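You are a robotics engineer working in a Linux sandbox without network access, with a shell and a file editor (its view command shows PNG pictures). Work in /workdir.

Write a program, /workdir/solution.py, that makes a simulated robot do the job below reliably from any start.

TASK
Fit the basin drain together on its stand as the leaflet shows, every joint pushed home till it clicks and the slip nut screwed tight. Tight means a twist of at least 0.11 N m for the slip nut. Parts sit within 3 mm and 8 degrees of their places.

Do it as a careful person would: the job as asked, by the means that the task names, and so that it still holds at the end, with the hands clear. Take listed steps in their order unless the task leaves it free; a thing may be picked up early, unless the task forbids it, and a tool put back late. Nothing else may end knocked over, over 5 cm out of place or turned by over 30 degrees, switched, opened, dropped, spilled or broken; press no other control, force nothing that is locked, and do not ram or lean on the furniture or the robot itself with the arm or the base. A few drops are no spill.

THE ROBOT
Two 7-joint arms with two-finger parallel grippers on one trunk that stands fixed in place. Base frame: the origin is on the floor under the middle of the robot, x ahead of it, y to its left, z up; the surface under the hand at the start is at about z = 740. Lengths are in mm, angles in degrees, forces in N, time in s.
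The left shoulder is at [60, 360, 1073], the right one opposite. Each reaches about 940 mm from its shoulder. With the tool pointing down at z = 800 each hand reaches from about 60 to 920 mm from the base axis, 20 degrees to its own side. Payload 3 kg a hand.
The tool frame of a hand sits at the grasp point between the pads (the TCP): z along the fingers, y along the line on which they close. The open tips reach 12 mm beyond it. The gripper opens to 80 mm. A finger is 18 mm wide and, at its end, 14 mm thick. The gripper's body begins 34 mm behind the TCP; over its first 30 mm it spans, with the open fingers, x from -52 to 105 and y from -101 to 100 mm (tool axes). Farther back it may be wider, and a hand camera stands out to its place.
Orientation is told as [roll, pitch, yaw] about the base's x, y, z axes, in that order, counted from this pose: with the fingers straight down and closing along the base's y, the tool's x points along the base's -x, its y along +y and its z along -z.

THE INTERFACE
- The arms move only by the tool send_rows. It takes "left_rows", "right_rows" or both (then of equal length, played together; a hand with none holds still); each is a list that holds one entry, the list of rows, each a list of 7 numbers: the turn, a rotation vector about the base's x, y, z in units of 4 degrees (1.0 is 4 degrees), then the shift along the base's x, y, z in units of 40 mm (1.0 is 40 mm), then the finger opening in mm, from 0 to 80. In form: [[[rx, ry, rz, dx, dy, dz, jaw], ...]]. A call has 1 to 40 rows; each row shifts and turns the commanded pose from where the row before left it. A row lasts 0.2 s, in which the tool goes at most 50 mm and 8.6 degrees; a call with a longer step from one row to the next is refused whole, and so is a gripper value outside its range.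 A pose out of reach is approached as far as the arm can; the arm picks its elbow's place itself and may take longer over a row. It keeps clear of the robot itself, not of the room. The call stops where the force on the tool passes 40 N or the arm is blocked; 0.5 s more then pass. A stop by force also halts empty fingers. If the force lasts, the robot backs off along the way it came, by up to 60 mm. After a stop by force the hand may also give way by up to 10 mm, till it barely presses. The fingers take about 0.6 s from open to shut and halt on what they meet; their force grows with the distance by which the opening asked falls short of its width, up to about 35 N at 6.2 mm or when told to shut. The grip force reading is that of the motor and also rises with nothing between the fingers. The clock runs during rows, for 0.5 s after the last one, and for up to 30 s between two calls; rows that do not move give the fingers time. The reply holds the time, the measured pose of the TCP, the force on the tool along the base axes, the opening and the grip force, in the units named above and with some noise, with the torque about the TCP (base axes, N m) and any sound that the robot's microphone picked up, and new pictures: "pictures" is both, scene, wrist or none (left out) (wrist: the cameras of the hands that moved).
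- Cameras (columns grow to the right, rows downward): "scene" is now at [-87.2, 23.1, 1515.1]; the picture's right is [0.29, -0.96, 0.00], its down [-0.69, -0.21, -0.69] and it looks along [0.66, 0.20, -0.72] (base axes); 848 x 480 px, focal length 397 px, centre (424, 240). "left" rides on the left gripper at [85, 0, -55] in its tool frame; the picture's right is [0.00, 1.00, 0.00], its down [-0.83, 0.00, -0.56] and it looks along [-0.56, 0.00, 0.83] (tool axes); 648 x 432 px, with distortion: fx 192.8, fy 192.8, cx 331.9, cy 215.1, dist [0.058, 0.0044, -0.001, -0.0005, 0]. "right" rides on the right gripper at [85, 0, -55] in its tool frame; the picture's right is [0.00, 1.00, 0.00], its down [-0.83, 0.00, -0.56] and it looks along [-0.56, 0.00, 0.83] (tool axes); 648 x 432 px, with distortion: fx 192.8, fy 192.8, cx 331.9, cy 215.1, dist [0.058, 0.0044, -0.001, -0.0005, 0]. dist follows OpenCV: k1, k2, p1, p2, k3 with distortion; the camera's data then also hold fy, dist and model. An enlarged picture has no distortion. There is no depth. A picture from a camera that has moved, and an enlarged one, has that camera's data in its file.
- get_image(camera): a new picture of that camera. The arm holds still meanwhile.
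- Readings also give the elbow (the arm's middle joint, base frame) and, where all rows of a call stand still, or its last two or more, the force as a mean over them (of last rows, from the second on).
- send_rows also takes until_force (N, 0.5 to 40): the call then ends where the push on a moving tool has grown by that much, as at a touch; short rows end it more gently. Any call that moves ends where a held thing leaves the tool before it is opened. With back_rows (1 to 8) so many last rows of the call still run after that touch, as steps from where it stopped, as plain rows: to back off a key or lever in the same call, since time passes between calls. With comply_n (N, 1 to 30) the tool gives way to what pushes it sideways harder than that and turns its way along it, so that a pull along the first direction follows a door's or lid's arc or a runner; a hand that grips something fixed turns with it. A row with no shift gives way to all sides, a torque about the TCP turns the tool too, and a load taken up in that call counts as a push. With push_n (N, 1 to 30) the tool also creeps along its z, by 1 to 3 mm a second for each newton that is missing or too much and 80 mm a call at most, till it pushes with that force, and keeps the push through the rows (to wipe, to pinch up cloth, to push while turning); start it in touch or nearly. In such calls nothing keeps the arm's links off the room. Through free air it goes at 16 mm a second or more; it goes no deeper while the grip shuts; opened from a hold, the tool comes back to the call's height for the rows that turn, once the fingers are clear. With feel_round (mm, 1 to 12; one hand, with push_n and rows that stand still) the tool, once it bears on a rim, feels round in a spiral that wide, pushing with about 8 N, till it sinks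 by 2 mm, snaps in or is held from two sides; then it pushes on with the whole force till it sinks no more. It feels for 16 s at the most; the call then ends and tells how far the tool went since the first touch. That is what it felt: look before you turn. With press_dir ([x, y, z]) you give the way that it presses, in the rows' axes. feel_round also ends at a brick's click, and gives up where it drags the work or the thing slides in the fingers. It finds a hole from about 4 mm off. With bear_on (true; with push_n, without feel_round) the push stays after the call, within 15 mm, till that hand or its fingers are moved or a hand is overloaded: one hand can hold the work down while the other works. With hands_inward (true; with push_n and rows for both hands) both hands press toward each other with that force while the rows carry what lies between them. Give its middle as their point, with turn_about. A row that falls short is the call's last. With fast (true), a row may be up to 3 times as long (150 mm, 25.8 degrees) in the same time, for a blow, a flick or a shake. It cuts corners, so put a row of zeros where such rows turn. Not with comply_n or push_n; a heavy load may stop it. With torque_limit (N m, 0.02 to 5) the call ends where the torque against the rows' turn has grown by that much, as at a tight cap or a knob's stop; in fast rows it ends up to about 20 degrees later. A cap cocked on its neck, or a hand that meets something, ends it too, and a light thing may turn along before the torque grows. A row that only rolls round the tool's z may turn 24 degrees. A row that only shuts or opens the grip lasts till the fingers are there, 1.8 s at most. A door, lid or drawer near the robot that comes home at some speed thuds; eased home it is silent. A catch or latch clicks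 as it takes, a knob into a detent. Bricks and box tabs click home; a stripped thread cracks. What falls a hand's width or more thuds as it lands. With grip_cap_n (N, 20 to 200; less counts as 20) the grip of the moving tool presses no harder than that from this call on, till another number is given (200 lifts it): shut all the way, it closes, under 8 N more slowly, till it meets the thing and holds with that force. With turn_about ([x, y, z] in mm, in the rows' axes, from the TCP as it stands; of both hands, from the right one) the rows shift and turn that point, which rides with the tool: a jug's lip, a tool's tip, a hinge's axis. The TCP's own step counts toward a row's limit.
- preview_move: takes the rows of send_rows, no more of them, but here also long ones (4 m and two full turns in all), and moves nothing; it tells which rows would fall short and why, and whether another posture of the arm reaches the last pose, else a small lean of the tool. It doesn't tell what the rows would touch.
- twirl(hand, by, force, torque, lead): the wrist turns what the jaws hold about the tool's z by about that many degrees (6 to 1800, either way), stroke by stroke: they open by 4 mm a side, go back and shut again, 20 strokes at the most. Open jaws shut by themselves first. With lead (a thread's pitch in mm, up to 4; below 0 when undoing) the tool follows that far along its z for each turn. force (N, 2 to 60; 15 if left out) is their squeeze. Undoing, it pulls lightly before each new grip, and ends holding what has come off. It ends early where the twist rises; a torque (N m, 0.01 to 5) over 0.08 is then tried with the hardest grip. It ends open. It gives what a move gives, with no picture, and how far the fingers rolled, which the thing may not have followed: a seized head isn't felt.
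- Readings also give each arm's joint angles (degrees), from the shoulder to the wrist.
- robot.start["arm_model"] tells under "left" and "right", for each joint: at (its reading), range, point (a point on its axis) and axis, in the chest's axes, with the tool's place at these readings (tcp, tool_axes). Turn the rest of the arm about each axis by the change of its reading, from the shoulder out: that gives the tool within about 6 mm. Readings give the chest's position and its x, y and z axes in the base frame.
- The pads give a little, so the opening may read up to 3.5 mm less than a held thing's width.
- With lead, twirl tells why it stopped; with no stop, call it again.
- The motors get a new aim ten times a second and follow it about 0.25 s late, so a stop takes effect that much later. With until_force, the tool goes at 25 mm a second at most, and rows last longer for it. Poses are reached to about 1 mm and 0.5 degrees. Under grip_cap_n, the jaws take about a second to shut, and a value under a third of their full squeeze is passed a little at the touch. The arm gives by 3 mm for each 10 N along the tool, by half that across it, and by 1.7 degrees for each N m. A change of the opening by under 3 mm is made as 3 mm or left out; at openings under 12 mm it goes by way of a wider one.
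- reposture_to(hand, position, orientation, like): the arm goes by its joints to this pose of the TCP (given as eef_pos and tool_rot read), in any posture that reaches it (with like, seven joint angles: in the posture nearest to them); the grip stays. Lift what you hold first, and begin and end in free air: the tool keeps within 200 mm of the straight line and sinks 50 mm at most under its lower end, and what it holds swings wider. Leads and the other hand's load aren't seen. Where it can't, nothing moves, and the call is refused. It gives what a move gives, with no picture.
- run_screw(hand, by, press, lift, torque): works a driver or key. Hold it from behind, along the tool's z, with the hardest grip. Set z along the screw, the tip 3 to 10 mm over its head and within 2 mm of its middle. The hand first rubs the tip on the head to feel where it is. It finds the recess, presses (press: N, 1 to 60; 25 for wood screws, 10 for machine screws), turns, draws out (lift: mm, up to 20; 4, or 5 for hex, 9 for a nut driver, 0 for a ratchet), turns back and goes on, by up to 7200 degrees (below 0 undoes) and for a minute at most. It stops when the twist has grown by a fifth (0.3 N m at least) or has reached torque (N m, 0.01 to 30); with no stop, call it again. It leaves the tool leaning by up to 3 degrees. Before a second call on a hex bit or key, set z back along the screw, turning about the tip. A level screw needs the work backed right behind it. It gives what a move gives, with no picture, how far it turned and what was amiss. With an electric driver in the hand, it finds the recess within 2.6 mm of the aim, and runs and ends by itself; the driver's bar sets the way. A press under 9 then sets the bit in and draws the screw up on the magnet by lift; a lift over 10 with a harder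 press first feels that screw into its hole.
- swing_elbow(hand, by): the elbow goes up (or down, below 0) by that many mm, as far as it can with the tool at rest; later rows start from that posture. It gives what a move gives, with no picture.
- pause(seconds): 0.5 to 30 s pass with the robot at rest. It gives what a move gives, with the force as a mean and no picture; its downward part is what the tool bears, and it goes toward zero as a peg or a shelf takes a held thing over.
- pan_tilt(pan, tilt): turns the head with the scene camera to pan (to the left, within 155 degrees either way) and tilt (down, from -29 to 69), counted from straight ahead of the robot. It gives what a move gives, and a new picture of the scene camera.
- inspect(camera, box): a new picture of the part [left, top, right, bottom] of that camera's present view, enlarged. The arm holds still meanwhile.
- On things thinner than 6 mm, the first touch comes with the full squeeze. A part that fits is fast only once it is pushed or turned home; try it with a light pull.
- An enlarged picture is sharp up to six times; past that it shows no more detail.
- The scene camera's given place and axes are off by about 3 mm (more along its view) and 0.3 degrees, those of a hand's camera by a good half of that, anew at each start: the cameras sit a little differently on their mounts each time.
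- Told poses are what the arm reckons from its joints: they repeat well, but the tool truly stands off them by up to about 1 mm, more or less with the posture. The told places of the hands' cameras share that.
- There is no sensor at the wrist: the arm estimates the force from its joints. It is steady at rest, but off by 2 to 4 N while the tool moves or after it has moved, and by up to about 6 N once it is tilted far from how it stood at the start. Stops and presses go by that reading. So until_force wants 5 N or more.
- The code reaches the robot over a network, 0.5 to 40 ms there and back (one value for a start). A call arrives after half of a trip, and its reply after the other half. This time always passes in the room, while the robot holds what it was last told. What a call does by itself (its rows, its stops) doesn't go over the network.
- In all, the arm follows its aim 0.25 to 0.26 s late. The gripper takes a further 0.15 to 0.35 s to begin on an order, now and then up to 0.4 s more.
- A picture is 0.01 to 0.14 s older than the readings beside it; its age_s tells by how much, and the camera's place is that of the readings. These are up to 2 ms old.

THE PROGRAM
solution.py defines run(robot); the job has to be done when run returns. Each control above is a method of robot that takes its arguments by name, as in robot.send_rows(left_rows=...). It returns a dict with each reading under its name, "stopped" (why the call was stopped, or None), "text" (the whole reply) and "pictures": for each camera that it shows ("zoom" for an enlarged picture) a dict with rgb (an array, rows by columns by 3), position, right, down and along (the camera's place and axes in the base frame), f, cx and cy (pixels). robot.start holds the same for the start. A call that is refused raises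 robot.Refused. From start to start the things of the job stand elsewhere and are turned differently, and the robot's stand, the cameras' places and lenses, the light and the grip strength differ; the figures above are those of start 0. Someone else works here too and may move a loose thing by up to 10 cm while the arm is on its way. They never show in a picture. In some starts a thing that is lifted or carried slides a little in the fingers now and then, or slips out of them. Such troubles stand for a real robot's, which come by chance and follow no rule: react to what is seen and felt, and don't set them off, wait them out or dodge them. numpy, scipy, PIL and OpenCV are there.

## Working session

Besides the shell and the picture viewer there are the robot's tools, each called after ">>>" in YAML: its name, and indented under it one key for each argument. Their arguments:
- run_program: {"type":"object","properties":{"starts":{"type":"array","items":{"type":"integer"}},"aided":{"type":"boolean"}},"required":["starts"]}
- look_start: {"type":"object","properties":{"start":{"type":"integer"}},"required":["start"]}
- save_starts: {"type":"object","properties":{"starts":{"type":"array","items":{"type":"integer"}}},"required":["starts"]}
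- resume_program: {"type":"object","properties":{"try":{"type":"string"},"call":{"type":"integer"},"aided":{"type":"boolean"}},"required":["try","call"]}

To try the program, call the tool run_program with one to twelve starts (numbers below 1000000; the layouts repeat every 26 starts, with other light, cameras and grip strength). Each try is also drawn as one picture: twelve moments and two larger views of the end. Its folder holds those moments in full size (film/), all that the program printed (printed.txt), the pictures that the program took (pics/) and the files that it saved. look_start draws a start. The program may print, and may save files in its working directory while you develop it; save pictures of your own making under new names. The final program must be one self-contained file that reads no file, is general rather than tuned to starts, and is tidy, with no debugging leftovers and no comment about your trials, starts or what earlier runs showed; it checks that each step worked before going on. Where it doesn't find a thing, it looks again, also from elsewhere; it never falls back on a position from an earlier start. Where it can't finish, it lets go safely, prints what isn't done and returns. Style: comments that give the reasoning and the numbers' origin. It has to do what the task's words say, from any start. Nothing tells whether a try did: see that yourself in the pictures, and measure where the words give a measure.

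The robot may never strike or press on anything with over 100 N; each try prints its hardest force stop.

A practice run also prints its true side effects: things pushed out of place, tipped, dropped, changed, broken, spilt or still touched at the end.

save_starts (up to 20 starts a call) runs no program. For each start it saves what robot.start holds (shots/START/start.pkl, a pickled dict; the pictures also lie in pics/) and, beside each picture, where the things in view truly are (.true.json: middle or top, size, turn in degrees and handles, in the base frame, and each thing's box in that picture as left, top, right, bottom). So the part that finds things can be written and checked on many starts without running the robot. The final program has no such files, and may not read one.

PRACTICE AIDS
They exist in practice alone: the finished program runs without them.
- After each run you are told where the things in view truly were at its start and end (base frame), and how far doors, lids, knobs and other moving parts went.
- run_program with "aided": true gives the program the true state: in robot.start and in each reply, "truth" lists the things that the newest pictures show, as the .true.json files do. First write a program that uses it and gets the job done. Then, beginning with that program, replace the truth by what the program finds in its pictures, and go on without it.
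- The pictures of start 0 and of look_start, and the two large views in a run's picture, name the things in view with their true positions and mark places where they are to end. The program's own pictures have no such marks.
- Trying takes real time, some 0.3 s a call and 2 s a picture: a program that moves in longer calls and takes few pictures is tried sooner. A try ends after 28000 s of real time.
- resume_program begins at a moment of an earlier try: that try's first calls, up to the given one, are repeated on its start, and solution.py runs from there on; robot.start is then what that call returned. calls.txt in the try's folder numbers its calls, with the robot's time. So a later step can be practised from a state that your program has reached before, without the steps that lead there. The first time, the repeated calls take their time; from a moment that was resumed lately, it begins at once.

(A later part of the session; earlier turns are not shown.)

```bash
cd /workdir; mkdir -p dev; cat > dev/summ.py <<'E'
import pickle, json
for s in range(28):
    st=pickle.load(open(f'shots/{s}/start.pkl','rb'))
    print('---',s, st['left_eef_pos'], st['left_tool_rot'], st['right_eef_pos'], st['right_tool_rot'], st['head pan, tilt'], st['chest position'])
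    th={}
    for c in ['scene','left','right']:
        for t in json.load(open(f'shots/{s}/pics/000_{c}.true.json'))['things']:
            th.setdefault(t['name'],t)
    for n in sorted(th):
        t=th[n]
        print('   %-20s'%n, t['centre'], t['size'], t['yaw'], t['tilt'], t['foot_top_z'])
E
python3 dev/summ.py; python3 -c "
import numpy, scipy, cv2, PIL; print(numpy.__version__, scipy.__version__, cv2.__version__, PIL.__version__)
import importlib
for m in ['matplotlib','torch','sklearn','numba','mujoco','skimage']:
    try: importlib.import_module(m); print(m,'ok')
    except Exception as e: print(m,'no')
"; which gcc g++ cc
```

```text
--- 0 [273.3, 721.6, 997.7] [0.0, 0.0, 0.0] [645.7, -38.8, 1062.2] [0.0, 0.0, 0.0] [16.8, 46.4] [-0.1, -0.1, 1073.2]
   chrome tailpiece     [612.0, 569.0, 795.0] [32.0, 32.0, 110.0] 152.0 0 [740.0, 850.0]
   drain stand          [722.0, 189.0, 763.0] [345.0, 130.0, 47.0] -89.0 0 [740.0, 787.0]
   drain trap           [719.0, -98.0, 769.0] [158.0, 57.0, 146.0] 179.0 90 [740.0, 797.0]
   long drain pipe      [575.0, -44.0, 764.0] [48.0, 48.0, 100.0] 169.0 90 [740.0, 788.0]
   medium drain pipe    [693.0, 447.0, 764.0] [48.0, 48.0, 76.0] 127.0 90 [740.0, 788.0]
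   sanitary tee         [831.0, 504.0, 768.0] [90.0, 57.0, 110.0] -105.0 90 [740.0, 797.0]
   short drain pipe     [591.0, 70.0, 764.0] [48.0, 48.0, 58.0] 52.0 90 [740.0, 788.0]
   slip nut             [600.0, 382.0, 748.0] [53.0, 53.0, 16.0] 31.0 0 [740.0, 756.0]
   test cap             [586.0, 498.0, 750.0] [55.0, 55.0, 20.0] -79.0 0 [740.0, 760.0]
   trap adapter         [595.0, 286.0, 763.0] [55.0, 55.0, 46.0] 104.0 0 [740.0, 786.0]
--- 1 [417.3, 469.2, 1056.6] [0.0, 0.0, -0.1] [619.5, 39.0, 995.6] [0.0, 0.0, -0.1] [13.7, 45.4] [-0.1, -0.0, 1073.0]
   chrome tailpiece     [588.0, 522.0, 795.0] [32.0, 32.0, 110.0] 72.0 0 [740.0, 850.0]
   drain stand          [754.0, 287.0, 763.0] [345.0, 130.0, 47.0] -84.0 0 [740.0, 787.0]
   drain trap           [774.0, -24.0, 769.0] [158.0, 57.0, 146.0] -175.0 90 [740.0, 797.0]
   long drain pipe      [582.0, 30.0, 764.0] [48.0, 48.0, 100.0] -136.0 90 [740.0, 788.0]
   medium drain pipe    [693.0, 536.0, 764.0] [48.0, 48.0, 76.0] -23.0 90 [740.0, 788.0]
   sanitary tee         [808.0, 552.0, 768.0] [90.0, 57.0, 110.0] -36.0 90 [740.0, 797.0]
   short drain pipe     [577.0, 166.0, 764.0] [48.0, 48.0, 58.0] 102.0 90 [740.0, 788.0]
   slip nut             [654.0, 679.0, 748.0] [53.0, 53.0, 16.0] -38.0 0 [740.0, 756.0]
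   test cap             [767.0, 724.0, 750.0] [55.0, 55.0, 20.0] 80.0 0 [740.0, 760.0]
   trap adapter         [571.0, 360.0, 763.0] [55.0, 55.0, 46.0] -67.0 0 [740.0, 786.0]
--- 2 [476.1, 399.7, 1083.1] [-0.1, -0.1, 0.1] [605.1, -103.9, 1086.8] [0.0, 0.0, -0.1] [10.2, 44.5] [0.2, -0.0, 1073.0]
   chrome tailpiece     [582.0, 522.0, 795.0] [32.0, 32.0, 110.0] -103.0 0 [740.0, 850.0]
   drain stand          [751.0, 185.0, 763.0] [345.0, 130.0, 47.0] -87.0 0 [740.0, 787.0]
   drain trap           [746.0, -133.0, 769.0] [158.0, 57.0, 146.0] -178.0 90 [740.0, 797.0]
   long drain pipe      [597.0, 23.0, 764.0] [48.0, 48.0, 100.0] 22.0 90 [740.0, 788.0]
   medium drain pipe    [551.0, 190.0, 764.0] [48.0, 48.0, 76.0] -167.0 90 [740.0, 788.0]
   sanitary tee         [700.0, 478.0, 768.0] [90.0, 57.0, 110.0] 165.0 90 [740.0, 797.0]
   short drain pipe     [606.0, -108.0, 764.0] [48.0, 48.0, 58.0] 163.0 90 [740.0, 788.0]
   slip nut             [590.0, 386.0, 748.0] [53.0, 53.0, 16.0] -119.0 0 [740.0, 756.0]
   test cap             [604.0, 630.0, 750.0] [55.0, 55.0, 20.0] -135.0 0 [740.0, 760.0]
   trap adapter         [612.0, 296.0, 763.0] [55.0, 55.0, 46.0] 156.0 0 [740.0, 786.0]
--- 3 [421.1, 409.5, 1025.5] [0.3, 0.1, -0.3] [407.8, -47.8, 1071.3] [0.0, 0.0, 0.0] [13.4, 47.0] [0.2, -0.1, 1073.1]
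   chrome tailpiece     [873.0, 174.0, 795.0] [32.0, 32.0, 110.0] -13.0 0 [740.0, 850.0]
   drain stand          [725.0, 187.0, 763.0] [345.0, 130.0, 47.0] -90.0 0 [740.0, 787.0]
   drain trap           [677.0, -102.0, 769.0] [158.0, 57.0, 146.0] 161.0 90 [740.0, 797.0]
   long drain pipe      [604.0, 213.0, 764.0] [48.0, 48.0, 100.0] 122.0 90 [740.0, 788.0]
   medium drain pipe    [709.0, 478.0, 764.0] [48.0, 48.0, 76.0] 172.0 90 [740.0, 788.0]
   sanitary tee         [597.0, 419.0, 768.0] [90.0, 57.0, 110.0] -179.0 90 [740.0, 797.0]
   short drain pipe     [608.0, 55.0, 769.0] [48.0, 48.0, 58.0] -89.0 0 [740.0, 798.0]
   slip nut             [843.0, 404.0, 748.0] [53.0, 53.0, 16.0] -107.0 0 [740.0, 756.0]
   test cap             [724.0, 575.0, 750.0] [55.0, 55.0, 20.0] 33.0 0 [740.0, 760.0]
   trap adapter         [616.0, 308.0, 763.0] [55.0, 55.0, 46.0] -93.0 0 [740.0, 786.0]
--- 4 [421.9, 403.6, 1012.8] [0.0, -0.1, -0.1] [408.2, -42.5, 1063.6] [0.0, 0.0, 0.0] [9.1, 45.5] [-0.1, 0.1, 1073.0]
   chrome tailpiece     [765.0, 448.0, 795.0] [32.0, 32.0, 110.0] -174.0 0 [740.0, 850.0]
   drain stand          [744.0, 172.0, 763.0] [345.0, 130.0, 47.0] -88.0 0 [740.0, 787.0]
   drain trap           [732.0, -144.0, 769.0] [158.0, 57.0, 146.0] -176.0 90 [740.0, 797.0]
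   long drain pipe      [577.0, -93.0, 764.0] [48.0, 48.0, 100.0] 128.0 90 [740.0, 788.0]
   medium drain pipe    [663.0, 557.0, 764.0] [48.0, 48.0, 76.0] 147.0 90 [740.0, 788.0]
   sanitary tee         [872.0, 476.0, 768.0] [90.0, 57.0, 110.0] 109.0 90 [740.0, 797.0]
   short drain pipe     [594.0, 47.0, 764.0] [48.0, 48.0, 58.0] 102.0 90 [740.0, 788.0]
   slip nut             [626.0, 399.0, 748.0] [53.0, 53.0, 16.0] 145.0 0 [740.0, 756.0]
   test cap             [575.0, 543.0, 750.0] [55.0, 55.0, 20.0] -84.0 0 [740.0, 760.0]
   trap adapter         [596.0, 291.0, 763.0] [55.0, 55.0, 46.0] 117.0 0 [740.0, 786.0]
--- 5 [566.9, 388.7, 993.8] [0.0, 0.0, 0.0] [405.4, -65.3, 1071.5] [0.0, 0.0, 0.0] [9.6, 44.9] [-0.2, 0.0, 1072.9]
   chrome tailpiece     [775.0, 403.0, 795.0] [32.0, 32.0, 110.0] 110.0 0 [740.0, 850.0]
   drain stand          [735.0, 180.0, 763.0] [345.0, 130.0, 47.0] -84.0 0 [740.0, 787.0]
   drain trap           [730.0, -130.0, 769.0] [158.0, 57.0, 146.0] -178.0 90 [740.0, 797.0]
   long drain pipe      [584.0, -119.0, 764.0] [48.0, 48.0, 100.0] 33.0 90 [740.0, 788.0]
   medium drain pipe    [594.0, 553.0, 764.0] [48.0, 48.0, 76.0] -174.0 90 [740.0, 788.0]
   sanitary tee         [703.0, 490.0, 768.0] [90.0, 57.0, 110.0] 96.0 90 [740.0, 797.0]
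   short drain pipe     [596.0, 52.0, 764.0] [48.0, 48.0, 58.0] 76.0 90 [740.0, 788.0]
   slip nut             [591.0, 326.0, 748.0] [53.0, 53.0, 16.0] -67.0 0 [740.0, 756.0]
   test cap             [695.0, 621.0, 750.0] [55.0, 55.0, 20.0] -13.0 0 [740.0, 760.0]
   trap adapter         [590.0, 191.0, 763.0] [55.0, 55.0, 46.0] -56.0 0 [740.0, 786.0]
--- 6 [467.5, 315.8, 1048.7] [0.1, 0.0, -0.2] [409.3, -38.1, 1057.1] [0.0, 0.0, -0.1] [7.0, 45.7] [0.1, -0.1, 1073.0]
   chrome tailpiece     [750.0, 483.0, 795.0] [32.0, 32.0, 110.0] -68.0 0 [740.0, 850.0]
   drain stand          [743.0, 175.0, 763.0] [345.0, 130.0, 47.0] -94.0 0 [740.0, 787.0]
   drain trap           [746.0, -111.0, 769.0] [158.0, 57.0, 146.0] 171.0 90 [740.0, 797.0]
   long drain pipe      [572.0, 58.0, 764.0] [48.0, 48.0, 100.0] 29.0 90 [740.0, 788.0]
   medium drain pipe    [597.0, 305.0, 764.0] [48.0, 48.0, 76.0] 35.0 90 [740.0, 788.0]
   sanitary tee         [864.0, 442.0, 768.0] [90.0, 57.0, 110.0] 87.0 90 [740.0, 797.0]
   short drain pipe     [576.0, -42.0, 764.0] [48.0, 48.0, 58.0] 43.0 90 [740.0, 788.0]
   slip nut             [656.0, 407.0, 748.0] [53.0, 53.0, 16.0] 84.0 0 [740.0, 756.0]
   test cap             [562.0, 443.0, 750.0] [55.0, 55.0, 20.0] -141.0 0 [740.0, 760.0]
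   trap adapter         [599.0, 173.0, 763.0] [55.0, 55.0, 46.0] -102.0 0 [740.0, 786.0]
--- 7 [505.6, 440.0, 1055.5] [0.0, 0.0, -0.1] [596.2, -6.6, 1047.9] [0.0, 0.0, 0.0] [9.3, 44.5] [-0.0, -0.2, 1073.0]
   chrome tailpiece     [610.0, 631.0, 795.0] [32.0, 32.0, 110.0] 22.0 0 [740.0, 850.0]
   drain stand          [725.0, 187.0, 763.0] [345.0, 130.0, 47.0] -90.0 0 [740.0, 787.0]
   drain trap           [731.0, -119.0, 769.0] [158.0, 57.0, 146.0] -166.0 90 [740.0, 797.0]
   long drain pipe      [574.0, 25.0, 764.0] [48.0, 48.0, 100.0] -31.0 90 [740.0, 788.0]
   medium drain pipe    [630.0, 517.0, 764.0] [48.0, 48.0, 76.0] 122.0 90 [740.0, 788.0]
   sanitary tee         [785.0, 426.0, 768.0] [90.0, 57.0, 110.0] 9.0 90 [740.0, 797.0]
   short drain pipe     [593.0, 165.0, 764.0] [48.0, 48.0, 58.0] -63.0 90 [740.0, 788.0]
   slip nut             [594.0, 377.0, 748.0] [53.0, 53.0, 16.0] -80.0 0 [740.0, 756.0]
   test cap             [775.0, 562.0, 750.0] [55.0, 55.0, 20.0] -31.0 0 [740.0, 760.0]
   trap adapter         [590.0, 290.0, 763.0] [55.0, 55.0, 46.0] 39.0 0 [740.0, 786.0]
--- 8 [430.0, 396.1, 997.9] [0.0, 0.0, 0.0] [408.8, -32.3, 1057.7] [0.0, 0.0, 0.0] [10.9, 45.1] [0.2, -0.0, 1073.1]
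   chrome tailpiece     [741.0, 400.0, 795.0] [32.0, 32.0, 110.0] 176.0 0 [740.0, 850.0]
   drain stand          [725.0, 188.0, 763.0] [345.0, 130.0, 47.0] -90.0 0 [740.0, 787.0]
   drain trap           [740.0, -127.0, 769.0] [158.0, 57.0, 146.0] -162.0 90 [740.0, 797.0]
   long drain pipe      [573.0, -89.0, 764.0] [48.0, 48.0, 100.0] 170.0 90 [740.0, 788.0]
   medium drain pipe    [606.0, 362.0, 764.0] [48.0, 48.0, 76.0] -33.0 90 [740.0, 788.0]
   sanitary tee         [831.0, 389.0, 768.0] [90.0, 57.0, 110.0] 173.0 90 [740.0, 797.0]
   short drain pipe     [598.0, 74.0, 764.0] [48.0, 48.0, 58.0] 69.0 90 [740.0, 788.0]
   slip nut             [653.0, 517.0, 748.0] [53.0, 53.0, 16.0] -69.0 0 [740.0, 756.0]
   test cap             [843.0, 501.0, 750.0] [55.0, 55.0, 20.0] -84.0 0 [740.0, 760.0]
   trap adapter         [607.0, 256.0, 763.0] [55.0, 55.0, 46.0] -92.0 0 [740.0, 786.0]
--- 9 [536.7, 389.8, 1062.7] [0.0, 0.0, 0.0] [603.2, -104.6, 1088.6] [0.0, 0.0, 0.0] [6.0, 45.0] [0.0, 0.1, 1073.0]
   chrome tailpiece     [667.0, 410.0, 795.0] [32.0, 32.0, 110.0] 30.0 0 [740.0, 850.0]
   drain stand          [741.0, 183.0, 763.0] [345.0, 130.0, 47.0] -93.0 0 [740.0, 787.0]
   drain trap           [712.0, -146.0, 769.0] [158.0, 57.0, 146.0] -177.0 90 [740.0, 797.0]
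   long drain pipe      [598.0, 20.0, 764.0] [48.0, 48.0, 100.0] 44.0 90 [740.0, 788.0]
   medium drain pipe    [600.0, 392.0, 778.0] [48.0, 48.0, 76.0] -75.0 0 [740.0, 816.0]
   sanitary tee         [837.0, 448.0, 768.0] [90.0, 57.0, 110.0] 53.0 90 [740.0, 797.0]
   short drain pipe     [588.0, 169.0, 764.0] [48.0, 48.0, 58.0] -102.0 90 [740.0, 788.0]
   slip nut             [661.0, 497.0, 748.0] [53.0, 53.0, 16.0] -6.0 0 [740.0, 756.0]
   test cap             [693.0, 589.0, 750.0] [55.0, 55.0, 20.0] 10.0 0 [740.0, 760.0]
   trap adapter         [612.0, 262.0, 763.0] [55.0, 55.0, 46.0] -121.0 0 [740.0, 786.0]
--- 10 [441.9, 371.0, 1042.6] [0.0, 0.0, 0.0] [644.9, -15.6, 1090.2] [0.0, 0.0, 0.0] [14.3, 44.3] [0.0, 0.2, 1073.1]
   chrome tailpiece     [769.0, 465.0, 795.0] [32.0, 32.0, 110.0] -137.0 0 [740.0, 850.0]
   drain stand          [768.0, 233.0, 763.0] [345.0, 130.0, 47.0] -97.0 0 [740.0, 787.0]
   drain trap           [791.0, -81.0, 769.0] [158.0, 57.0, 146.0] 160.0 90 [740.0, 797.0]
   long drain pipe      [622.0, 15.0, 764.0] [48.0, 48.0, 100.0] -20.0 90 [740.0, 788.0]
   medium drain pipe    [548.0, 551.0, 764.0] [48.0, 48.0, 76.0] 56.0 90 [740.0, 788.0]
   sanitary tee         [665.0, 503.0, 768.0] [90.0, 57.0, 110.0] 2.0 90 [740.0, 797.0]
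   short drain pipe     [593.0, 163.0, 764.0] [48.0, 48.0, 58.0] 166.0 90 [740.0, 788.0]
   slip nut             [855.0, 532.0, 748.0] [53.0, 53.0, 16.0] 113.0 0 [740.0, 756.0]
   test cap             [624.0, 650.0, 750.0] [55.0, 55.0, 20.0] 28.0 0 [740.0, 760.0]
   trap adapter         [571.0, 256.0, 763.0] [55.0, 55.0, 46.0] 143.0 0 [740.0, 786.0]
--- 11 [284.4, 714.7, 1013.5] [-0.2, -0.2, 0.3] [613.7, -111.1, 1040.6] [0.0, 0.0, 0.0] [4.7, 42.7] [0.2, 0.1, 1073.0]
   chrome tailpiece     [765.0, 441.0, 795.0] [32.0, 32.0, 110.0] 156.0 0 [740.0, 850.0]
   drain stand          [831.0, 182.0, 763.0] [345.0, 130.0, 47.0] -112.0 0 [740.0, 787.0]
   drain trap           [798.0, -139.0, 769.0] [158.0, 57.0, 146.0] -149.0 90 [740.0, 797.0]
   long drain pipe      [632.0, 9.0, 764.0] [48.0, 48.0, 100.0] 22.0 90 [740.0, 788.0]
   medium drain pipe    [632.0, 345.0, 778.0] [48.0, 48.0, 76.0] -74.0 0 [740.0, 816.0]
   sanitary tee         [707.0, 574.0, 768.0] [90.0, 57.0, 110.0] 109.0 90 [740.0, 797.0]
   short drain pipe     [627.0, 125.0, 764.0] [48.0, 48.0, 58.0] -123.0 90 [740.0, 788.0]
   slip nut             [897.0, 447.0, 748.0] [53.0, 53.0, 16.0] 111.0 0 [740.0, 756.0]
   test cap             [668.0, 423.0, 750.0] [55.0, 55.0, 20.0] 83.0 0 [740.0, 760.0]
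   trap adapter         [658.0, 253.0, 763.0] [55.0, 55.0, 46.0] -81.0 0 [740.0, 786.0]
--- 12 [528.3, 303.1, 1017.6] [0.0, 0.0, -0.1] [548.1, -180.2, 982.4] [0.1, 0.0, -0.2] [15.4, 44.4] [0.2, 0.0, 1073.0]
   chrome tailpiece     [726.0, 545.0, 795.0] [32.0, 32.0, 110.0] 174.0 0 [740.0, 850.0]
   drain stand          [791.0, 182.0, 763.0] [345.0, 130.0, 47.0] -92.0 0 [740.0, 787.0]
   drain trap           [837.0, -118.0, 769.0] [158.0, 57.0, 146.0] -157.0 90 [740.0, 797.0]
   lead plug            [667.0, -480.0, 746.0] [13.0, 13.0, 48.0] -90.0 90 [740.0, 753.0]
   long drain pipe      [665.0, -114.0, 764.0] [48.0, 48.0, 100.0] -72.0 90 [740.0, 788.0]
   medium drain pipe    [667.0, 262.0, 764.0] [48.0, 48.0, 76.0] 64.0 90 [740.0, 788.0]
   sanitary tee         [812.0, 450.0, 768.0] [90.0, 57.0, 110.0] 85.0 90 [740.0, 797.0]
   short drain pipe     [640.0, 159.0, 764.0] [48.0, 48.0, 58.0] 109.0 90 [740.0, 788.0]
   slip nut             [676.0, 430.0, 748.0] [53.0, 53.0, 16.0] -129.0 0 [740.0, 756.0]
   test cap             [634.0, 550.0, 750.0] [55.0, 55.0, 20.0] 31.0 0 [740.0, 760.0]
   trap adapter         [650.0, 3.0, 763.0] [55.0, 55.0, 46.0] 123.0 0 [740.0, 786.0]
--- 13 [394.9, 362.2, 1019.7] [0.0, 0.0, -0.1] [408.2, -43.9, 1064.2] [0.0, 0.0, 0.0] [17.4, 46.2] [0.1, 0.0, 1072.9]
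   chrome tailpiece     [600.0, 522.0, 795.0] [32.0, 32.0, 110.0] 16.0 0 [740.0, 850.0]
   drain stand          [754.0, 206.0, 763.0] [345.0, 130.0, 47.0] -91.0 0 [740.0, 787.0]
   drain trap           [766.0, -91.0, 769.0] [158.0, 57.0, 146.0] -165.0 90 [740.0, 797.0]
   long drain pipe      [621.0, 20.0, 764.0] [48.0, 48.0, 100.0] 134.0 90 [740.0, 788.0]
   medium drain pipe    [614.0, 335.0, 764.0] [48.0, 48.0, 76.0] 141.0 90 [740.0, 788.0]
   sanitary tee         [789.0, 451.0, 795.0] [90.0, 57.0, 110.0] 8.0 0 [740.0, 850.0]
   short drain pipe     [541.0, 64.0, 764.0] [48.0, 48.0, 58.0] 9.0 90 [740.0, 788.0]
   slip nut             [777.0, 624.0, 748.0] [53.0, 53.0, 16.0] 72.0 0 [740.0, 756.0]
   test cap             [602.0, 428.0, 750.0] [55.0, 55.0, 20.0] -177.0 0 [740.0, 760.0]
   trap adapter         [603.0, 227.0, 763.0] [55.0, 55.0, 46.0] -168.0 0 [740.0, 786.0]
--- 14 [479.7, 467.3, 1085.9] [-0.1, -0.1, -0.1] [483.4, -42.6, 1037.3] [0.0, 0.0, -0.1] [8.1, 42.3] [0.0, -0.1, 1073.1]
   chrome tailpiece     [697.0, 507.0, 795.0] [32.0, 32.0, 110.0] 91.0 0 [740.0, 850.0]
   drain stand          [805.0, 219.0, 763.0] [345.0, 130.0, 47.0] -103.0 0 [740.0, 787.0]
   drain trap           [781.0, -105.0, 769.0] [158.0, 57.0, 146.0] -180.0 90 [740.0, 797.0]
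   long drain pipe      [621.0, 8.0, 790.0] [48.0, 48.0, 100.0] -99.0 0 [740.0, 840.0]
   medium drain pipe    [595.0, 420.0, 764.0] [48.0, 48.0, 76.0] 117.0 90 [740.0, 788.0]
   sanitary tee         [806.0, 543.0, 768.0] [90.0, 57.0, 110.0] -76.0 90 [740.0, 797.0]
   short drain pipe     [652.0, 101.0, 764.0] [48.0, 48.0, 58.0] 163.0 90 [740.0, 788.0]
   slip nut             [651.0, 327.0, 748.0] [53.0, 53.0, 16.0] 114.0 0 [740.0, 756.0]
   test cap             [661.0, 616.0, 750.0] [55.0, 55.0, 20.0] 166.0 0 [740.0, 760.0]
   trap adapter         [647.0, 212.0, 763.0] [55.0, 55.0, 46.0] -99.0 0 [740.0, 786.0]
--- 15 [209.8, 628.7, 1006.1] [0.0, 0.0, -0.1] [404.6, -63.6, 1070.2] [0.0, -0.1, 0.0] [6.9, 43.5] [0.2, 0.0, 1073.0]
   chrome tailpiece     [763.0, 439.0, 795.0] [32.0, 32.0, 110.0] 119.0 0 [740.0, 850.0]
   drain stand          [777.0, 198.0, 763.0] [345.0, 130.0, 47.0] -97.0 0 [740.0, 787.0]
   drain trap           [783.0, -119.0, 769.0] [158.0, 57.0, 146.0] 146.0 90 [740.0, 797.0]
   long drain pipe      [625.0, 24.0, 790.0] [48.0, 48.0, 100.0] -76.0 0 [740.0, 840.0]
   medium drain pipe    [684.0, 530.0, 764.0] [48.0, 48.0, 76.0] -91.0 90 [740.0, 788.0]
   sanitary tee         [808.0, 559.0, 768.0] [90.0, 57.0, 110.0] -39.0 90 [740.0, 797.0]
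   short drain pipe     [588.0, 132.0, 764.0] [48.0, 48.0, 58.0] -180.0 90 [740.0, 788.0]
   slip nut             [600.0, 461.0, 748.0] [53.0, 53.0, 16.0] 3.0 0 [740.0, 756.0]
   test cap             [631.0, 343.0, 750.0] [55.0, 55.0, 20.0] 161.0 0 [740.0, 760.0]
   trap adapter         [604.0, 219.0, 763.0] [55.0, 55.0, 46.0] -44.0 0 [740.0, 786.0]
--- 16 [449.5, 289.2, 1090.4] [0.0, 0.0, 0.0] [657.2, -37.0, 1050.9] [0.0, 0.0, 0.0] [10.8, 44.1] [-0.2, 0.1, 1073.2]
   chrome tailpiece     [888.0, 616.0, 795.0] [32.0, 32.0, 110.0] 35.0 0 [740.0, 850.0]
   drain stand          [823.0, 186.0, 763.0] [345.0, 130.0, 47.0] -82.0 0 [740.0, 787.0]
   drain trap           [758.0, -139.0, 769.0] [158.0, 57.0, 146.0] 177.0 90 [740.0, 797.0]
   long drain pipe      [608.0, 24.0, 764.0] [48.0, 48.0, 100.0] 52.0 90 [740.0, 788.0]
   medium drain pipe    [672.0, 340.0, 764.0] [48.0, 48.0, 76.0] -67.0 90 [740.0, 788.0]
   sanitary tee         [800.0, 477.0, 768.0] [90.0, 57.0, 110.0] -122.0 90 [740.0, 797.0]
   short drain pipe     [667.0, 150.0, 764.0] [48.0, 48.0, 58.0] -138.0 90 [740.0, 788.0]
   slip nut             [761.0, 635.0, 748.0] [53.0, 53.0, 16.0] -137.0 0 [740.0, 756.0]
   test cap             [670.0, 440.0, 750.0] [55.0, 55.0, 20.0] 134.0 0 [740.0, 760.0]
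   trap adapter         [688.0, 244.0, 763.0] [55.0, 55.0, 46.0] -99.0 0 [740.0, 786.0]
--- 17 [537.1, 372.0, 1068.5] [0.0, 0.0, 0.0] [641.4, -145.8, 1041.9] [0.0, 0.0, -0.1] [14.5, 46.5] [-0.0, 0.1, 1073.1]
   chrome tailpiece     [843.0, 485.0, 795.0] [32.0, 32.0, 110.0] 1.0 0 [740.0, 850.0]
   drain stand          [774.0, 184.0, 763.0] [345.0, 130.0, 47.0] -72.0 0 [740.0, 787.0]
   drain trap           [767.0, -113.0, 769.0] [158.0, 57.0, 146.0] 161.0 90 [740.0, 797.0]
   lead plug            [617.0, -479.0, 746.0] [13.0, 13.0, 48.0] -90.0 90 [740.0, 753.0]
   long drain pipe      [579.0, -39.0, 764.0] [48.0, 48.0, 100.0] -50.0 90 [740.0, 788.0]
   medium drain pipe    [602.0, 331.0, 778.0] [48.0, 48.0, 76.0] -108.0 0 [740.0, 816.0]
   sanitary tee         [711.0, 468.0, 768.0] [90.0, 57.0, 110.0] -152.0 90 [740.0, 797.0]
   short drain pipe     [600.0, 101.0, 764.0] [48.0, 48.0, 58.0] 122.0 90 [740.0, 788.0]
   slip nut             [592.0, 446.0, 748.0] [53.0, 53.0, 16.0] 145.0 0 [740.0, 756.0]
   test cap             [751.0, 636.0, 750.0] [55.0, 55.0, 20.0] -45.0 0 [740.0, 760.0]
   trap adapter         [590.0, 221.0, 763.0] [55.0, 55.0, 46.0] -37.0 0 [740.0, 786.0]
--- 18 [389.1, 435.3, 1000.6] [0.0, 0.1, -0.1] [688.7, -29.1, 1030.1] [0.1, 0.0, 0.0] [15.5, 45.5] [-0.0, 0.1, 1073.2]
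   chrome tailpiece     [814.0, 537.0, 795.0] [32.0, 32.0, 110.0] -96.0 0 [740.0, 850.0]
   drain stand          [729.0, 179.0, 763.0] [345.0, 130.0, 47.0] -90.0 0 [740.0, 787.0]
   drain trap           [694.0, -130.0, 769.0] [158.0, 57.0, 146.0] 174.0 90 [740.0, 797.0]
   leaflet              [966.0, 198.0, 873.0] [420.0, 193.0, 265.0] -73.0 0 [740.0, 1005.0]
   long drain pipe      [614.0, 259.0, 764.0] [48.0, 48.0, 100.0] -156.0 90 [740.0, 788.0]
   medium drain pipe    [698.0, 525.0, 764.0] [48.0, 48.0, 76.0] -33.0 90 [740.0, 788.0]
   sanitary tee         [746.0, 418.0, 795.0] [90.0, 57.0, 110.0] 18.0 0 [740.0, 850.0]
   short drain pipe     [605.0, 75.0, 764.0] [48.0, 48.0, 58.0] 157.0 90 [740.0, 788.0]
   slip nut             [596.0, 364.0, 748.0] [53.0, 53.0, 16.0] -86.0 0 [740.0, 756.0]
   test cap             [596.0, 626.0, 750.0] [55.0, 55.0, 20.0] -115.0 0 [740.0, 760.0]
   trap adapter         [568.0, 481.0, 763.0] [55.0, 55.0, 46.0] 135.0 0 [740.0, 786.0]
--- 19 [446.7, 446.1, 1069.4] [0.0, 0.0, -0.1] [585.6, -44.0, 1078.0] [0.1, -0.1, 0.0] [10.5, 45.3] [0.1, -0.2, 1073.0]
   chrome tailpiece     [593.0, 559.0, 795.0] [32.0, 32.0, 110.0] -57.0 0 [740.0, 850.0]
   drain stand          [742.0, 227.0, 763.0] [345.0, 130.0, 47.0] -80.0 0 [740.0, 787.0]
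   drain trap           [810.0, -135.0, 769.0] [158.0, 57.0, 146.0] -156.0 90 [740.0, 797.0]
   long drain pipe      [561.0, -30.0, 764.0] [48.0, 48.0, 100.0] -155.0 90 [740.0, 788.0]
   medium drain pipe    [577.0, 362.0, 764.0] [48.0, 48.0, 76.0] 0.0 90 [740.0, 788.0]
   sanitary tee         [835.0, 577.0, 768.0] [90.0, 57.0, 110.0] 105.0 90 [740.0, 797.0]
   short drain pipe     [580.0, 150.0, 764.0] [48.0, 48.0, 58.0] 131.0 90 [740.0, 788.0]
   slip nut             [605.0, 486.0, 748.0] [53.0, 53.0, 16.0] -152.0 0 [740.0, 756.0]
   test cap             [700.0, 517.0, 750.0] [55.0, 55.0, 20.0] 133.0 0 [740.0, 760.0]
   trap adapter         [590.0, 247.0, 763.0] [55.0, 55.0, 46.0] -79.0 0 [740.0, 786.0]
--- 20 [416.9, 386.9, 1049.0] [0.0, 0.0, 0.1] [644.3, -25.1, 1079.4] [0.0, 0.0, 0.0] [14.8, 44.3] [-0.0, 0.1, 1073.1]
   chrome tailpiece     [869.0, 421.0, 795.0] [32.0, 32.0, 110.0] -178.0 0 [740.0, 850.0]
   drain stand          [772.0, 202.0, 763.0] [345.0, 130.0, 47.0] -107.0 0 [740.0, 787.0]
   drain trap           [753.0, -122.0, 769.0] [158.0, 57.0, 146.0] -176.0 90 [740.0, 797.0]
   long drain pipe      [589.0, 45.0, 764.0] [48.0, 48.0, 100.0] -170.0 90 [740.0, 788.0]
   medium drain pipe    [601.0, 293.0, 764.0] [48.0, 48.0, 76.0] 83.0 90 [740.0, 788.0]
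   sanitary tee         [713.0, 432.0, 795.0] [90.0, 57.0, 110.0] -1.0 0 [740.0, 850.0]
   short drain pipe     [594.0, 203.0, 764.0] [48.0, 48.0, 58.0] 13.0 90 [740.0, 788.0]
   slip nut             [618.0, 545.0, 748.0] [53.0, 53.0, 16.0] 156.0 0 [740.0, 756.0]
   test cap             [715.0, 638.0, 750.0] [55.0, 55.0, 20.0] -74.0 0 [740.0, 760.0]
   trap adapter         [593.0, 442.0, 763.0] [55.0, 55.0, 46.0] -17.0 0 [740.0, 786.0]
--- 21 [445.0, 321.2, 996.0] [0.0, 0.0, 0.0] [639.6, -123.5, 1050.4] [0.0, 0.0, 0.0] [17.3, 47.4] [-0.1, -0.2, 1073.0]
   chrome tailpiece     [590.0, 407.0, 795.0] [32.0, 32.0, 110.0] 157.0 0 [740.0, 850.0]
   drain stand          [739.0, 251.0, 763.0] [345.0, 130.0, 47.0] -78.0 0 [740.0, 787.0]
   drain trap           [718.0, -90.0, 769.0] [158.0, 57.0, 146.0] 168.0 90 [740.0, 797.0]
   lead plug            [617.0, -429.0, 746.0] [13.0, 13.0, 48.0] -90.0 90 [740.0, 753.0]
   long drain pipe      [570.0, 104.0, 764.0] [48.0, 48.0, 100.0] -160.0 90 [740.0, 788.0]
   medium drain pipe    [591.0, 223.0, 764.0] [48.0, 48.0, 76.0] -169.0 90 [740.0, 788.0]
   sanitary tee         [822.0, 562.0, 768.0] [90.0, 57.0, 110.0] -19.0 90 [740.0, 797.0]
   short drain pipe     [571.0, -7.0, 764.0] [48.0, 48.0, 58.0] 110.0 90 [740.0, 788.0]
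   slip nut             [603.0, 598.0, 748.0] [53.0, 53.0, 16.0] -1.0 0 [740.0, 756.0]
   test cap             [691.0, 581.0, 750.0] [55.0, 55.0, 20.0] 82.0 0 [740.0, 760.0]
   trap adapter         [575.0, 327.0, 763.0] [55.0, 55.0, 46.0] 132.0 0 [740.0, 786.0]
--- 22 [502.5, 415.0, 1020.7] [0.0, 0.0, -0.1] [482.2, -51.4, 1014.2] [-0.1, 0.0, 0.0] [11.6, 45.8] [0.0, 0.1, 1072.8]
   chrome tailpiece     [753.0, 563.0, 795.0] [32.0, 32.0, 110.0] 144.0 0 [740.0, 850.0]
   drain stand          [752.0, 182.0, 763.0] [345.0, 130.0, 47.0] -86.0 0 [740.0, 787.0]
   drain trap           [782.0, -128.0, 769.0] [158.0, 57.0, 146.0] 157.0 90 [740.0, 797.0]
   long drain pipe      [570.0, -19.0, 764.0] [48.0, 48.0, 100.0] 11.0 90 [740.0, 788.0]
   medium drain pipe    [578.0, 344.0, 764.0] [48.0, 48.0, 76.0] 59.0 90 [740.0, 788.0]
   sanitary tee         [777.0, 446.0, 768.0] [90.0, 57.0, 110.0] 14.0 90 [740.0, 797.0]
   short drain pipe     [626.0, 61.0, 769.0] [48.0, 48.0, 58.0] -108.0 0 [740.0, 798.0]
   slip nut             [614.0, 567.0, 748.0] [53.0, 53.0, 16.0] -94.0 0 [740.0, 756.0]
   test cap             [626.0, 431.0, 750.0] [55.0, 55.0, 20.0] -9.0 0 [740.0, 760.0]
   trap adapter         [605.0, 231.0, 763.0] [55.0, 55.0, 46.0] -50.0 0 [740.0, 786.0]
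--- 23 [421.1, 450.3, 1010.1] [0.0, 0.0, 0.0] [484.0, -38.1, 1005.6] [0.0, 0.0, -0.1] [10.6, 44.9] [0.0, 0.0, 1073.0]
   chrome tailpiece     [666.0, 534.0, 795.0] [32.0, 32.0, 110.0] -83.0 0 [740.0, 850.0]
   drain stand          [768.0, 182.0, 763.0] [345.0, 130.0, 47.0] -82.0 0 [740.0, 787.0]
   drain trap           [753.0, -117.0, 769.0] [158.0, 57.0, 146.0] 176.0 90 [740.0, 797.0]
   long drain pipe      [589.0, -54.0, 764.0] [48.0, 48.0, 100.0] -29.0 90 [740.0, 788.0]
   medium drain pipe    [706.0, 636.0, 764.0] [48.0, 48.0, 76.0] 107.0 90 [740.0, 788.0]
   sanitary tee         [749.0, 435.0, 795.0] [90.0, 57.0, 110.0] -25.0 0 [740.0, 850.0]
   short drain pipe     [610.0, 177.0, 764.0] [48.0, 48.0, 58.0] -145.0 90 [740.0, 788.0]
   slip nut             [819.0, 539.0, 748.0] [53.0, 53.0, 16.0] 41.0 0 [740.0, 756.0]
   test cap             [615.0, 273.0, 750.0] [55.0, 55.0, 20.0] 75.0 0 [740.0, 760.0]
   trap adapter         [646.0, 472.0, 763.0] [55.0, 55.0, 46.0] -90.0 0 [740.0, 786.0]
--- 24 [481.5, 460.8, 1031.8] [0.0, 0.1, 0.0] [513.3, -44.1, 992.5] [0.1, -0.1, -0.1] [9.0, 45.3] [-0.0, 0.1, 1073.0]
   chrome tailpiece     [573.0, 448.0, 795.0] [32.0, 32.0, 110.0] -27.0 0 [740.0, 850.0]
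   drain stand          [772.0, 177.0, 763.0] [345.0, 130.0, 47.0] -90.0 0 [740.0, 787.0]
   drain trap           [743.0, -101.0, 769.0] [158.0, 57.0, 146.0] 169.0 90 [740.0, 797.0]
   long drain pipe      [576.0, -17.0, 764.0] [48.0, 48.0, 100.0] -111.0 90 [740.0, 788.0]
   medium drain pipe    [635.0, 367.0, 764.0] [48.0, 48.0, 76.0] 161.0 90 [740.0, 788.0]
   sanitary tee         [856.0, 453.0, 768.0] [90.0, 57.0, 110.0] 58.0 90 [740.0, 797.0]
   short drain pipe     [585.0, 117.0, 764.0] [48.0, 48.0, 58.0] 153.0 90 [740.0, 788.0]
   slip nut             [643.0, 527.0, 748.0] [53.0, 53.0, 16.0] 10.0 0 [740.0, 756.0]
   test cap             [905.0, 579.0, 750.0] [55.0, 55.0, 20.0] 95.0 0 [740.0, 760.0]
   trap adapter         [651.0, 259.0, 763.0] [55.0, 55.0, 46.0] -137.0 0 [740.0, 786.0]
--- 25 [471.4, 378.5, 1025.4] [0.0, 0.0, 0.0] [407.3, -52.5, 1049.0] [0.0, 0.0, 0.0] [3.2, 44.3] [-0.0, 0.0, 1073.0]
   chrome tailpiece     [894.0, 567.0, 795.0] [32.0, 32.0, 110.0] 139.0 0 [740.0, 850.0]
   drain stand          [775.0, 188.0, 763.0] [345.0, 130.0, 47.0] -90.0 0 [740.0, 787.0]
   drain trap           [720.0, -109.0, 769.0] [158.0, 57.0, 146.0] 164.0 90 [740.0, 797.0]
   long drain pipe      [630.0, 55.0, 764.0] [48.0, 48.0, 100.0] -135.0 90 [740.0, 788.0]
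   medium drain pipe    [643.0, 315.0, 764.0] [48.0, 48.0, 76.0] 168.0 90 [740.0, 788.0]
   sanitary tee         [863.0, 452.0, 768.0] [90.0, 57.0, 110.0] -113.0 90 [740.0, 797.0]
   short drain pipe     [650.0, 135.0, 769.0] [48.0, 48.0, 58.0] -90.0 0 [740.0, 798.0]
   slip nut             [668.0, 433.0, 748.0] [53.0, 53.0, 16.0] 125.0 0 [740.0, 756.0]
   test cap             [706.0, 526.0, 750.0] [55.0, 55.0, 20.0] -19.0 0 [740.0, 760.0]
   trap adapter         [668.0, 200.0, 763.0] [55.0, 55.0, 46.0] 90.0 0 [740.0, 786.0]
--- 26 [456.9, 452.6, 991.2] [0.0, 0.0, 0.0] [599.6, -18.6, 999.8] [0.0, 0.1, 0.0] [14.8, 46.0] [-0.1, -0.0, 1073.0]
   chrome tailpiece     [612.0, 569.0, 795.0] [32.0, 32.0, 110.0] 152.0 0 [740.0, 850.0]
   drain stand          [722.0, 189.0, 763.0] [345.0, 130.0, 47.0] -89.0 0 [740.0, 787.0]
   drain trap           [719.0, -98.0, 769.0] [158.0, 57.0, 146.0] 179.0 90 [740.0, 797.0]
   long drain pipe      [575.0, -44.0, 764.0] [48.0, 48.0, 100.0] 169.0 90 [740.0, 788.0]
   medium drain pipe    [693.0, 447.0, 764.0] [48.0, 48.0, 76.0] 127.0 90 [740.0, 788.0]
   sanitary tee         [831.0, 504.0, 768.0] [90.0, 57.0, 110.0] -105.0 90 [740.0, 797.0]
   short drain pipe     [591.0, 70.0, 764.0] [48.0, 48.0, 58.0] 52.0 90 [740.0, 788.0]
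   slip nut             [600.0, 382.0, 748.0] [53.0, 53.0, 16.0] 31.0 0 [740.0, 756.0]
   test cap             [586.0, 498.0, 750.0] [55.0, 55.0, 20.0] -79.0 0 [740.0, 760.0]
   trap adapter         [595.0, 286.0, 763.0] [55.0, 55.0, 46.0] 104.0 0 [740.0, 786.0]
--- 27 [415.7, 491.0, 1029.2] [0.2, -0.1, -0.1] [655.5, -28.7, 1064.9] [0.0, 0.0, 0.0] [11.7, 44.8] [0.0, -0.1, 1073.1]
   chrome tailpiece     [588.0, 522.0, 795.0] [32.0, 32.0, 110.0] 72.0 0 [740.0, 850.0]
   drain stand          [754.0, 287.0, 763.0] [345.0, 130.0, 47.0] -84.0 0 [740.0, 787.0]
   drain trap           [774.0, -23.0, 769.0] [158.0, 57.0, 146.0] -175.0 90 [740.0, 797.0]
   long drain pipe      [582.0, 30.0, 764.0] [48.0, 48.0, 100.0] -136.0 90 [740.0, 788.0]
   medium drain pipe    [693.0, 536.0, 764.0] [48.0, 48.0, 76.0] -23.0 90 [740.0, 788.0]
   sanitary tee         [808.0, 553.0, 768.0] [90.0, 57.0, 110.0] -36.0 90 [740.0, 797.0]
   short drain pipe     [577.0, 166.0, 764.0] [48.0, 48.0, 58.0] 102.0 90 [740.0, 788.0]
   slip nut             [654.0, 679.0, 748.0] [53.0, 53.0, 16.0] -38.0 0 [740.0, 756.0]
   trap adapter         [571.0, 360.0, 763.0] [55.0, 55.0, 46.0] -67.0 0 [740.0, 786.0]
2.3.5 1.16.1 4.12.0 12.3.0
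matplotlib no
torch no
sklearn no
numba no
mujoco ok
skimage nowhich: no gcc in (/usr/local/sbin:/usr/local/bin:/usr/sbin:/usr/bin:/sbin:/bin)
which: no g++ in (/usr/local/sbin:/usr/local/bin:/usr/sbin:/usr/bin:/sbin:/bin)
which: no cc in (/usr/local/sbin:/usr/local/bin:/usr/sbin:/usr/bin:/sbin:/bin)
```

```bash
cd /workdir; python3 -c "
from PIL import Image
for k in range(3):
    W=Image.new('RGB',(848*2,480*3))
    for i in range(6):
        W.paste(Image.open(f'shots/{k*6+i}/pics/000_scene.png'),((i%2)*848,(i//2)*480))
    W.save(f'dev/m{k}.png')
"
```

```text
(no output)
```

View /workdir/dev/m0.png

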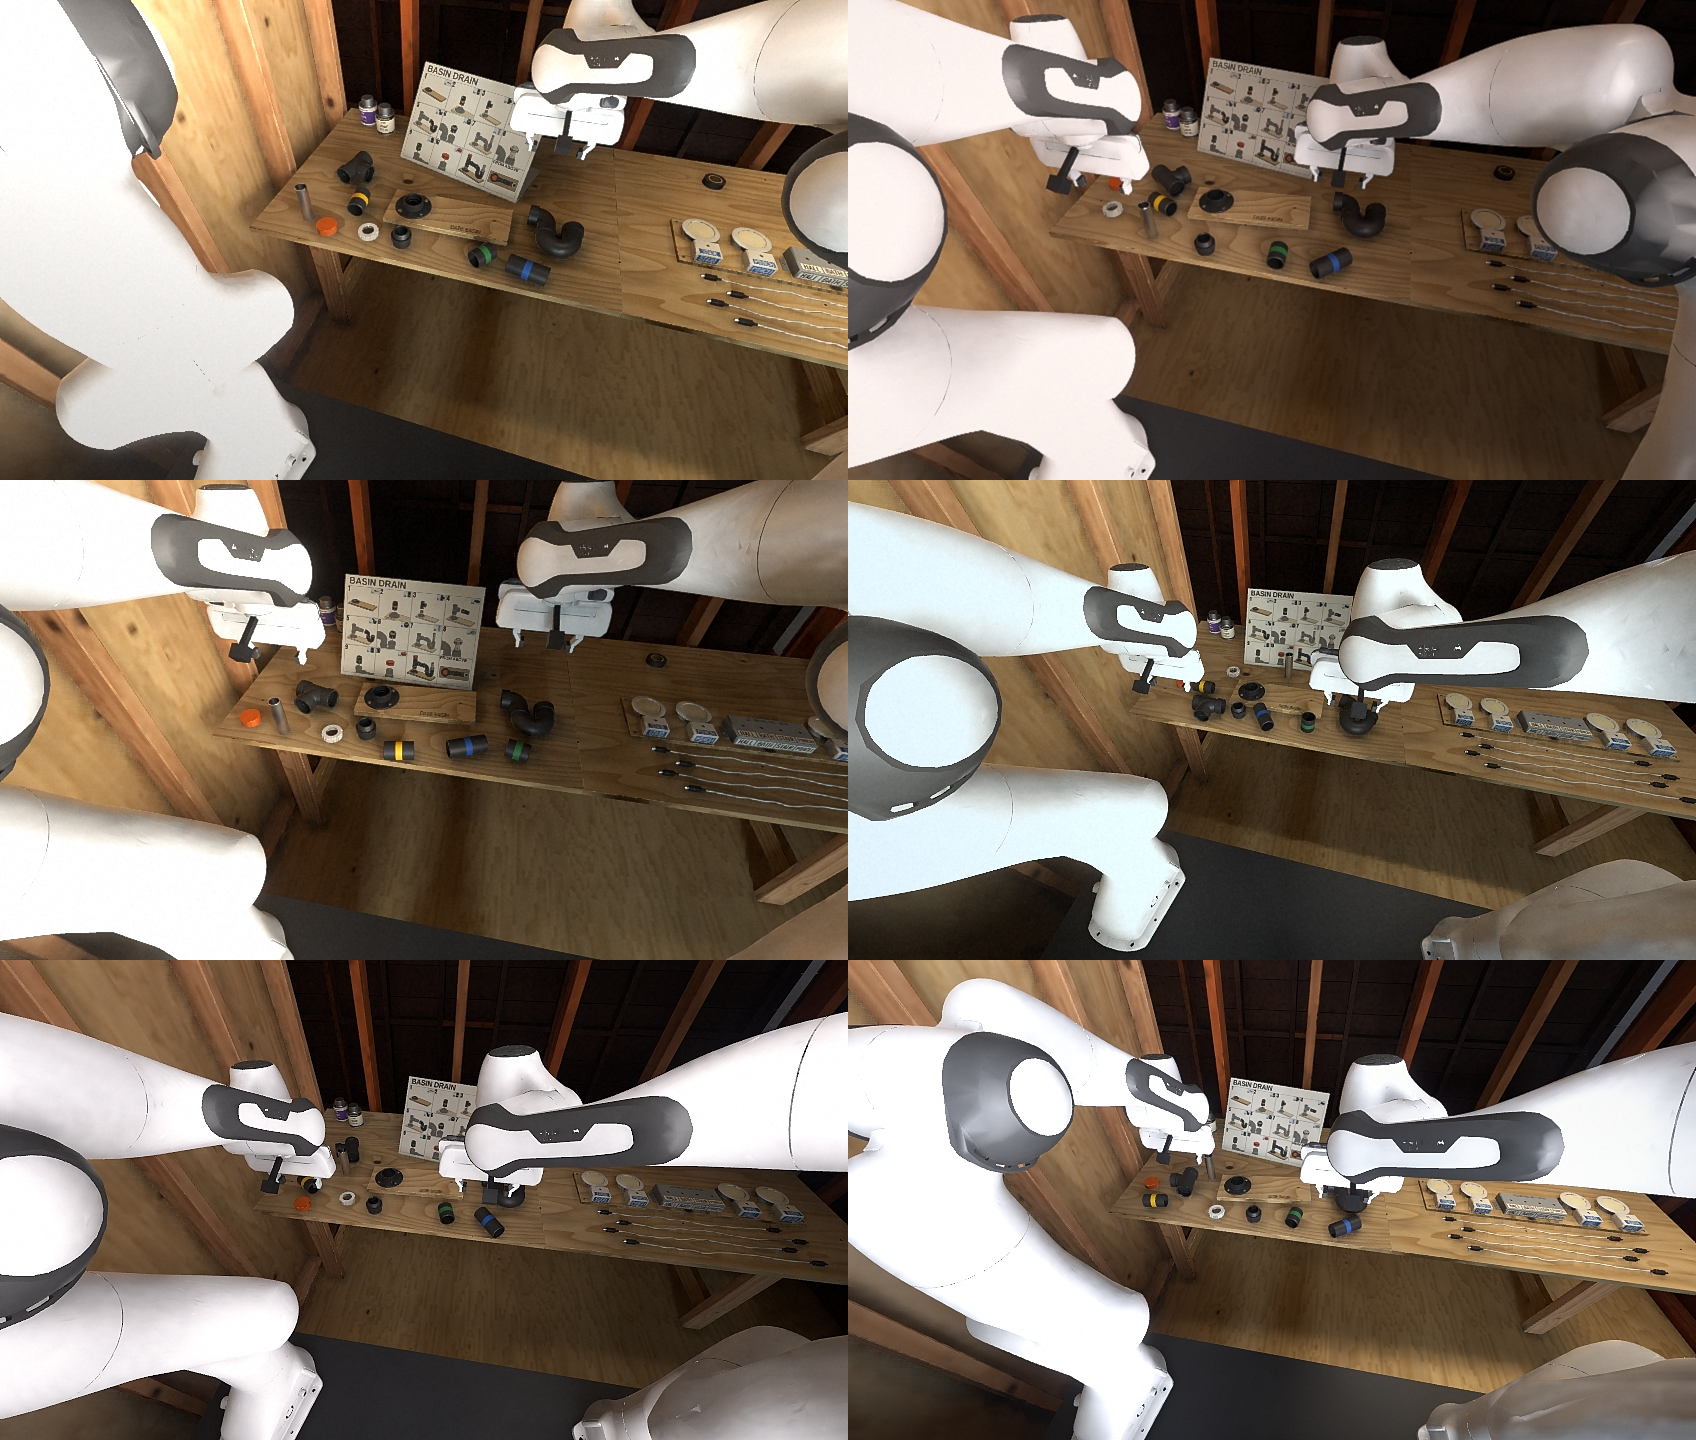

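```bash
cd /workdir; cat > solution.py <<'E'
import numpy as np
from PIL import Image
def run(robot):
    def z(name, cam, box):
        r = robot.inspect(camera=cam, box=box)
        p = r['pictures']['zoom']
        print(name, p['rgb'].shape, {k:v for k,v in p.items() if k!='rgb'}, r['t'])
        Image.fromarray(p['rgb']).save(name+'.png')
        return r
    r=z('leaf','scene',[335,88,495,215])
    print(r['text'])
    z('leaf1','scene',[340,90,420,155])
    z('leaf2','scene',[410,95,490,160])
    z('leaf3','scene',[338,145,418,210])
    z('leaf4','scene',[405,150,485,215])
    z('parts1','scene',[230,190,390,290])
    z('parts2','scene',[350,190,570,295])
    print([k for k in dir(robot) if not k.startswith('_')])
    print(robot.start.get('truth'))
E
```

```text
(no output)
```

>>> run_program:
  starts: [2]
  aided: true

```text
start 2: the program crashed; ended at 0 s after 1 calls; force stops 0; side effects: none; picture: runs/003_start2/film.png
truly, at the start (base frame, mm): drain stand middle [751.0, 185.0, 763.0], turned -87.0 degrees; chrome tailpiece middle [582.0, 522.0, 795.0], turned -103.0 degrees; medium drain pipe middle [551.0, 190.0, 764.0], turned -167.0 degrees; sanitary tee middle [700.0, 478.0, 768.0], turned 165.0 degrees; long drain pipe middle [597.0, 23.0, 764.0], turned 22.0 degrees; drain trap middle [746.0, -133.0, 769.0], turned -178.0 degrees; trap adapter middle [612.0, 296.0, 763.0], turned 156.0 degrees; slip nut middle [590.0, 386.0, 748.0], turned -119.0 degrees; short drain pipe middle [606.0, -108.0, 764.0], turned 163.0 degrees; test cap middle [604.0, 630.0, 750.0], turned -135.0 degrees
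truly, at the end (base frame, mm): drain stand middle [751.0, 185.0, 763.0], turned -87.0 degrees; chrome tailpiece middle [582.0, 522.0, 795.0], turned -103.0 degrees; medium drain pipe middle [551.0, 190.0, 764.0], turned -167.0 degrees; sanitary tee middle [700.0, 478.0, 768.0], turned 165.0 degrees; long drain pipe middle [597.0, 23.0, 764.0], turned 22.0 degrees; drain trap middle [746.0, -133.0, 769.0], turned -178.0 degrees; trap adapter middle [612.0, 296.0, 763.0], turned 156.0 degrees; slip nut middle [590.0, 386.0, 748.0], turned -119.0 degrees; short drain pipe middle [606.0, -108.0, 764.0], turned 163.0 degrees; test cap middle [604.0, 630.0, 750.0], turned -135.0 degrees
Traceback (most recent call last):
  File "solution.py", line 10, in run
    r=z('leaf','scene',[335,88,495,215])
  File "solution.py", line 7, in z
    print(name, p['rgb'].shape, {k:v for k,v in p.items() if k!='rgb'}, r['t'])
                                                                        ~^^^^^
KeyError: 't'
```

```bash
cd /workdir; sed -i "s/, r\['t'\])/, list(r.keys()))/" solution.py
```

```text
(no output)
```

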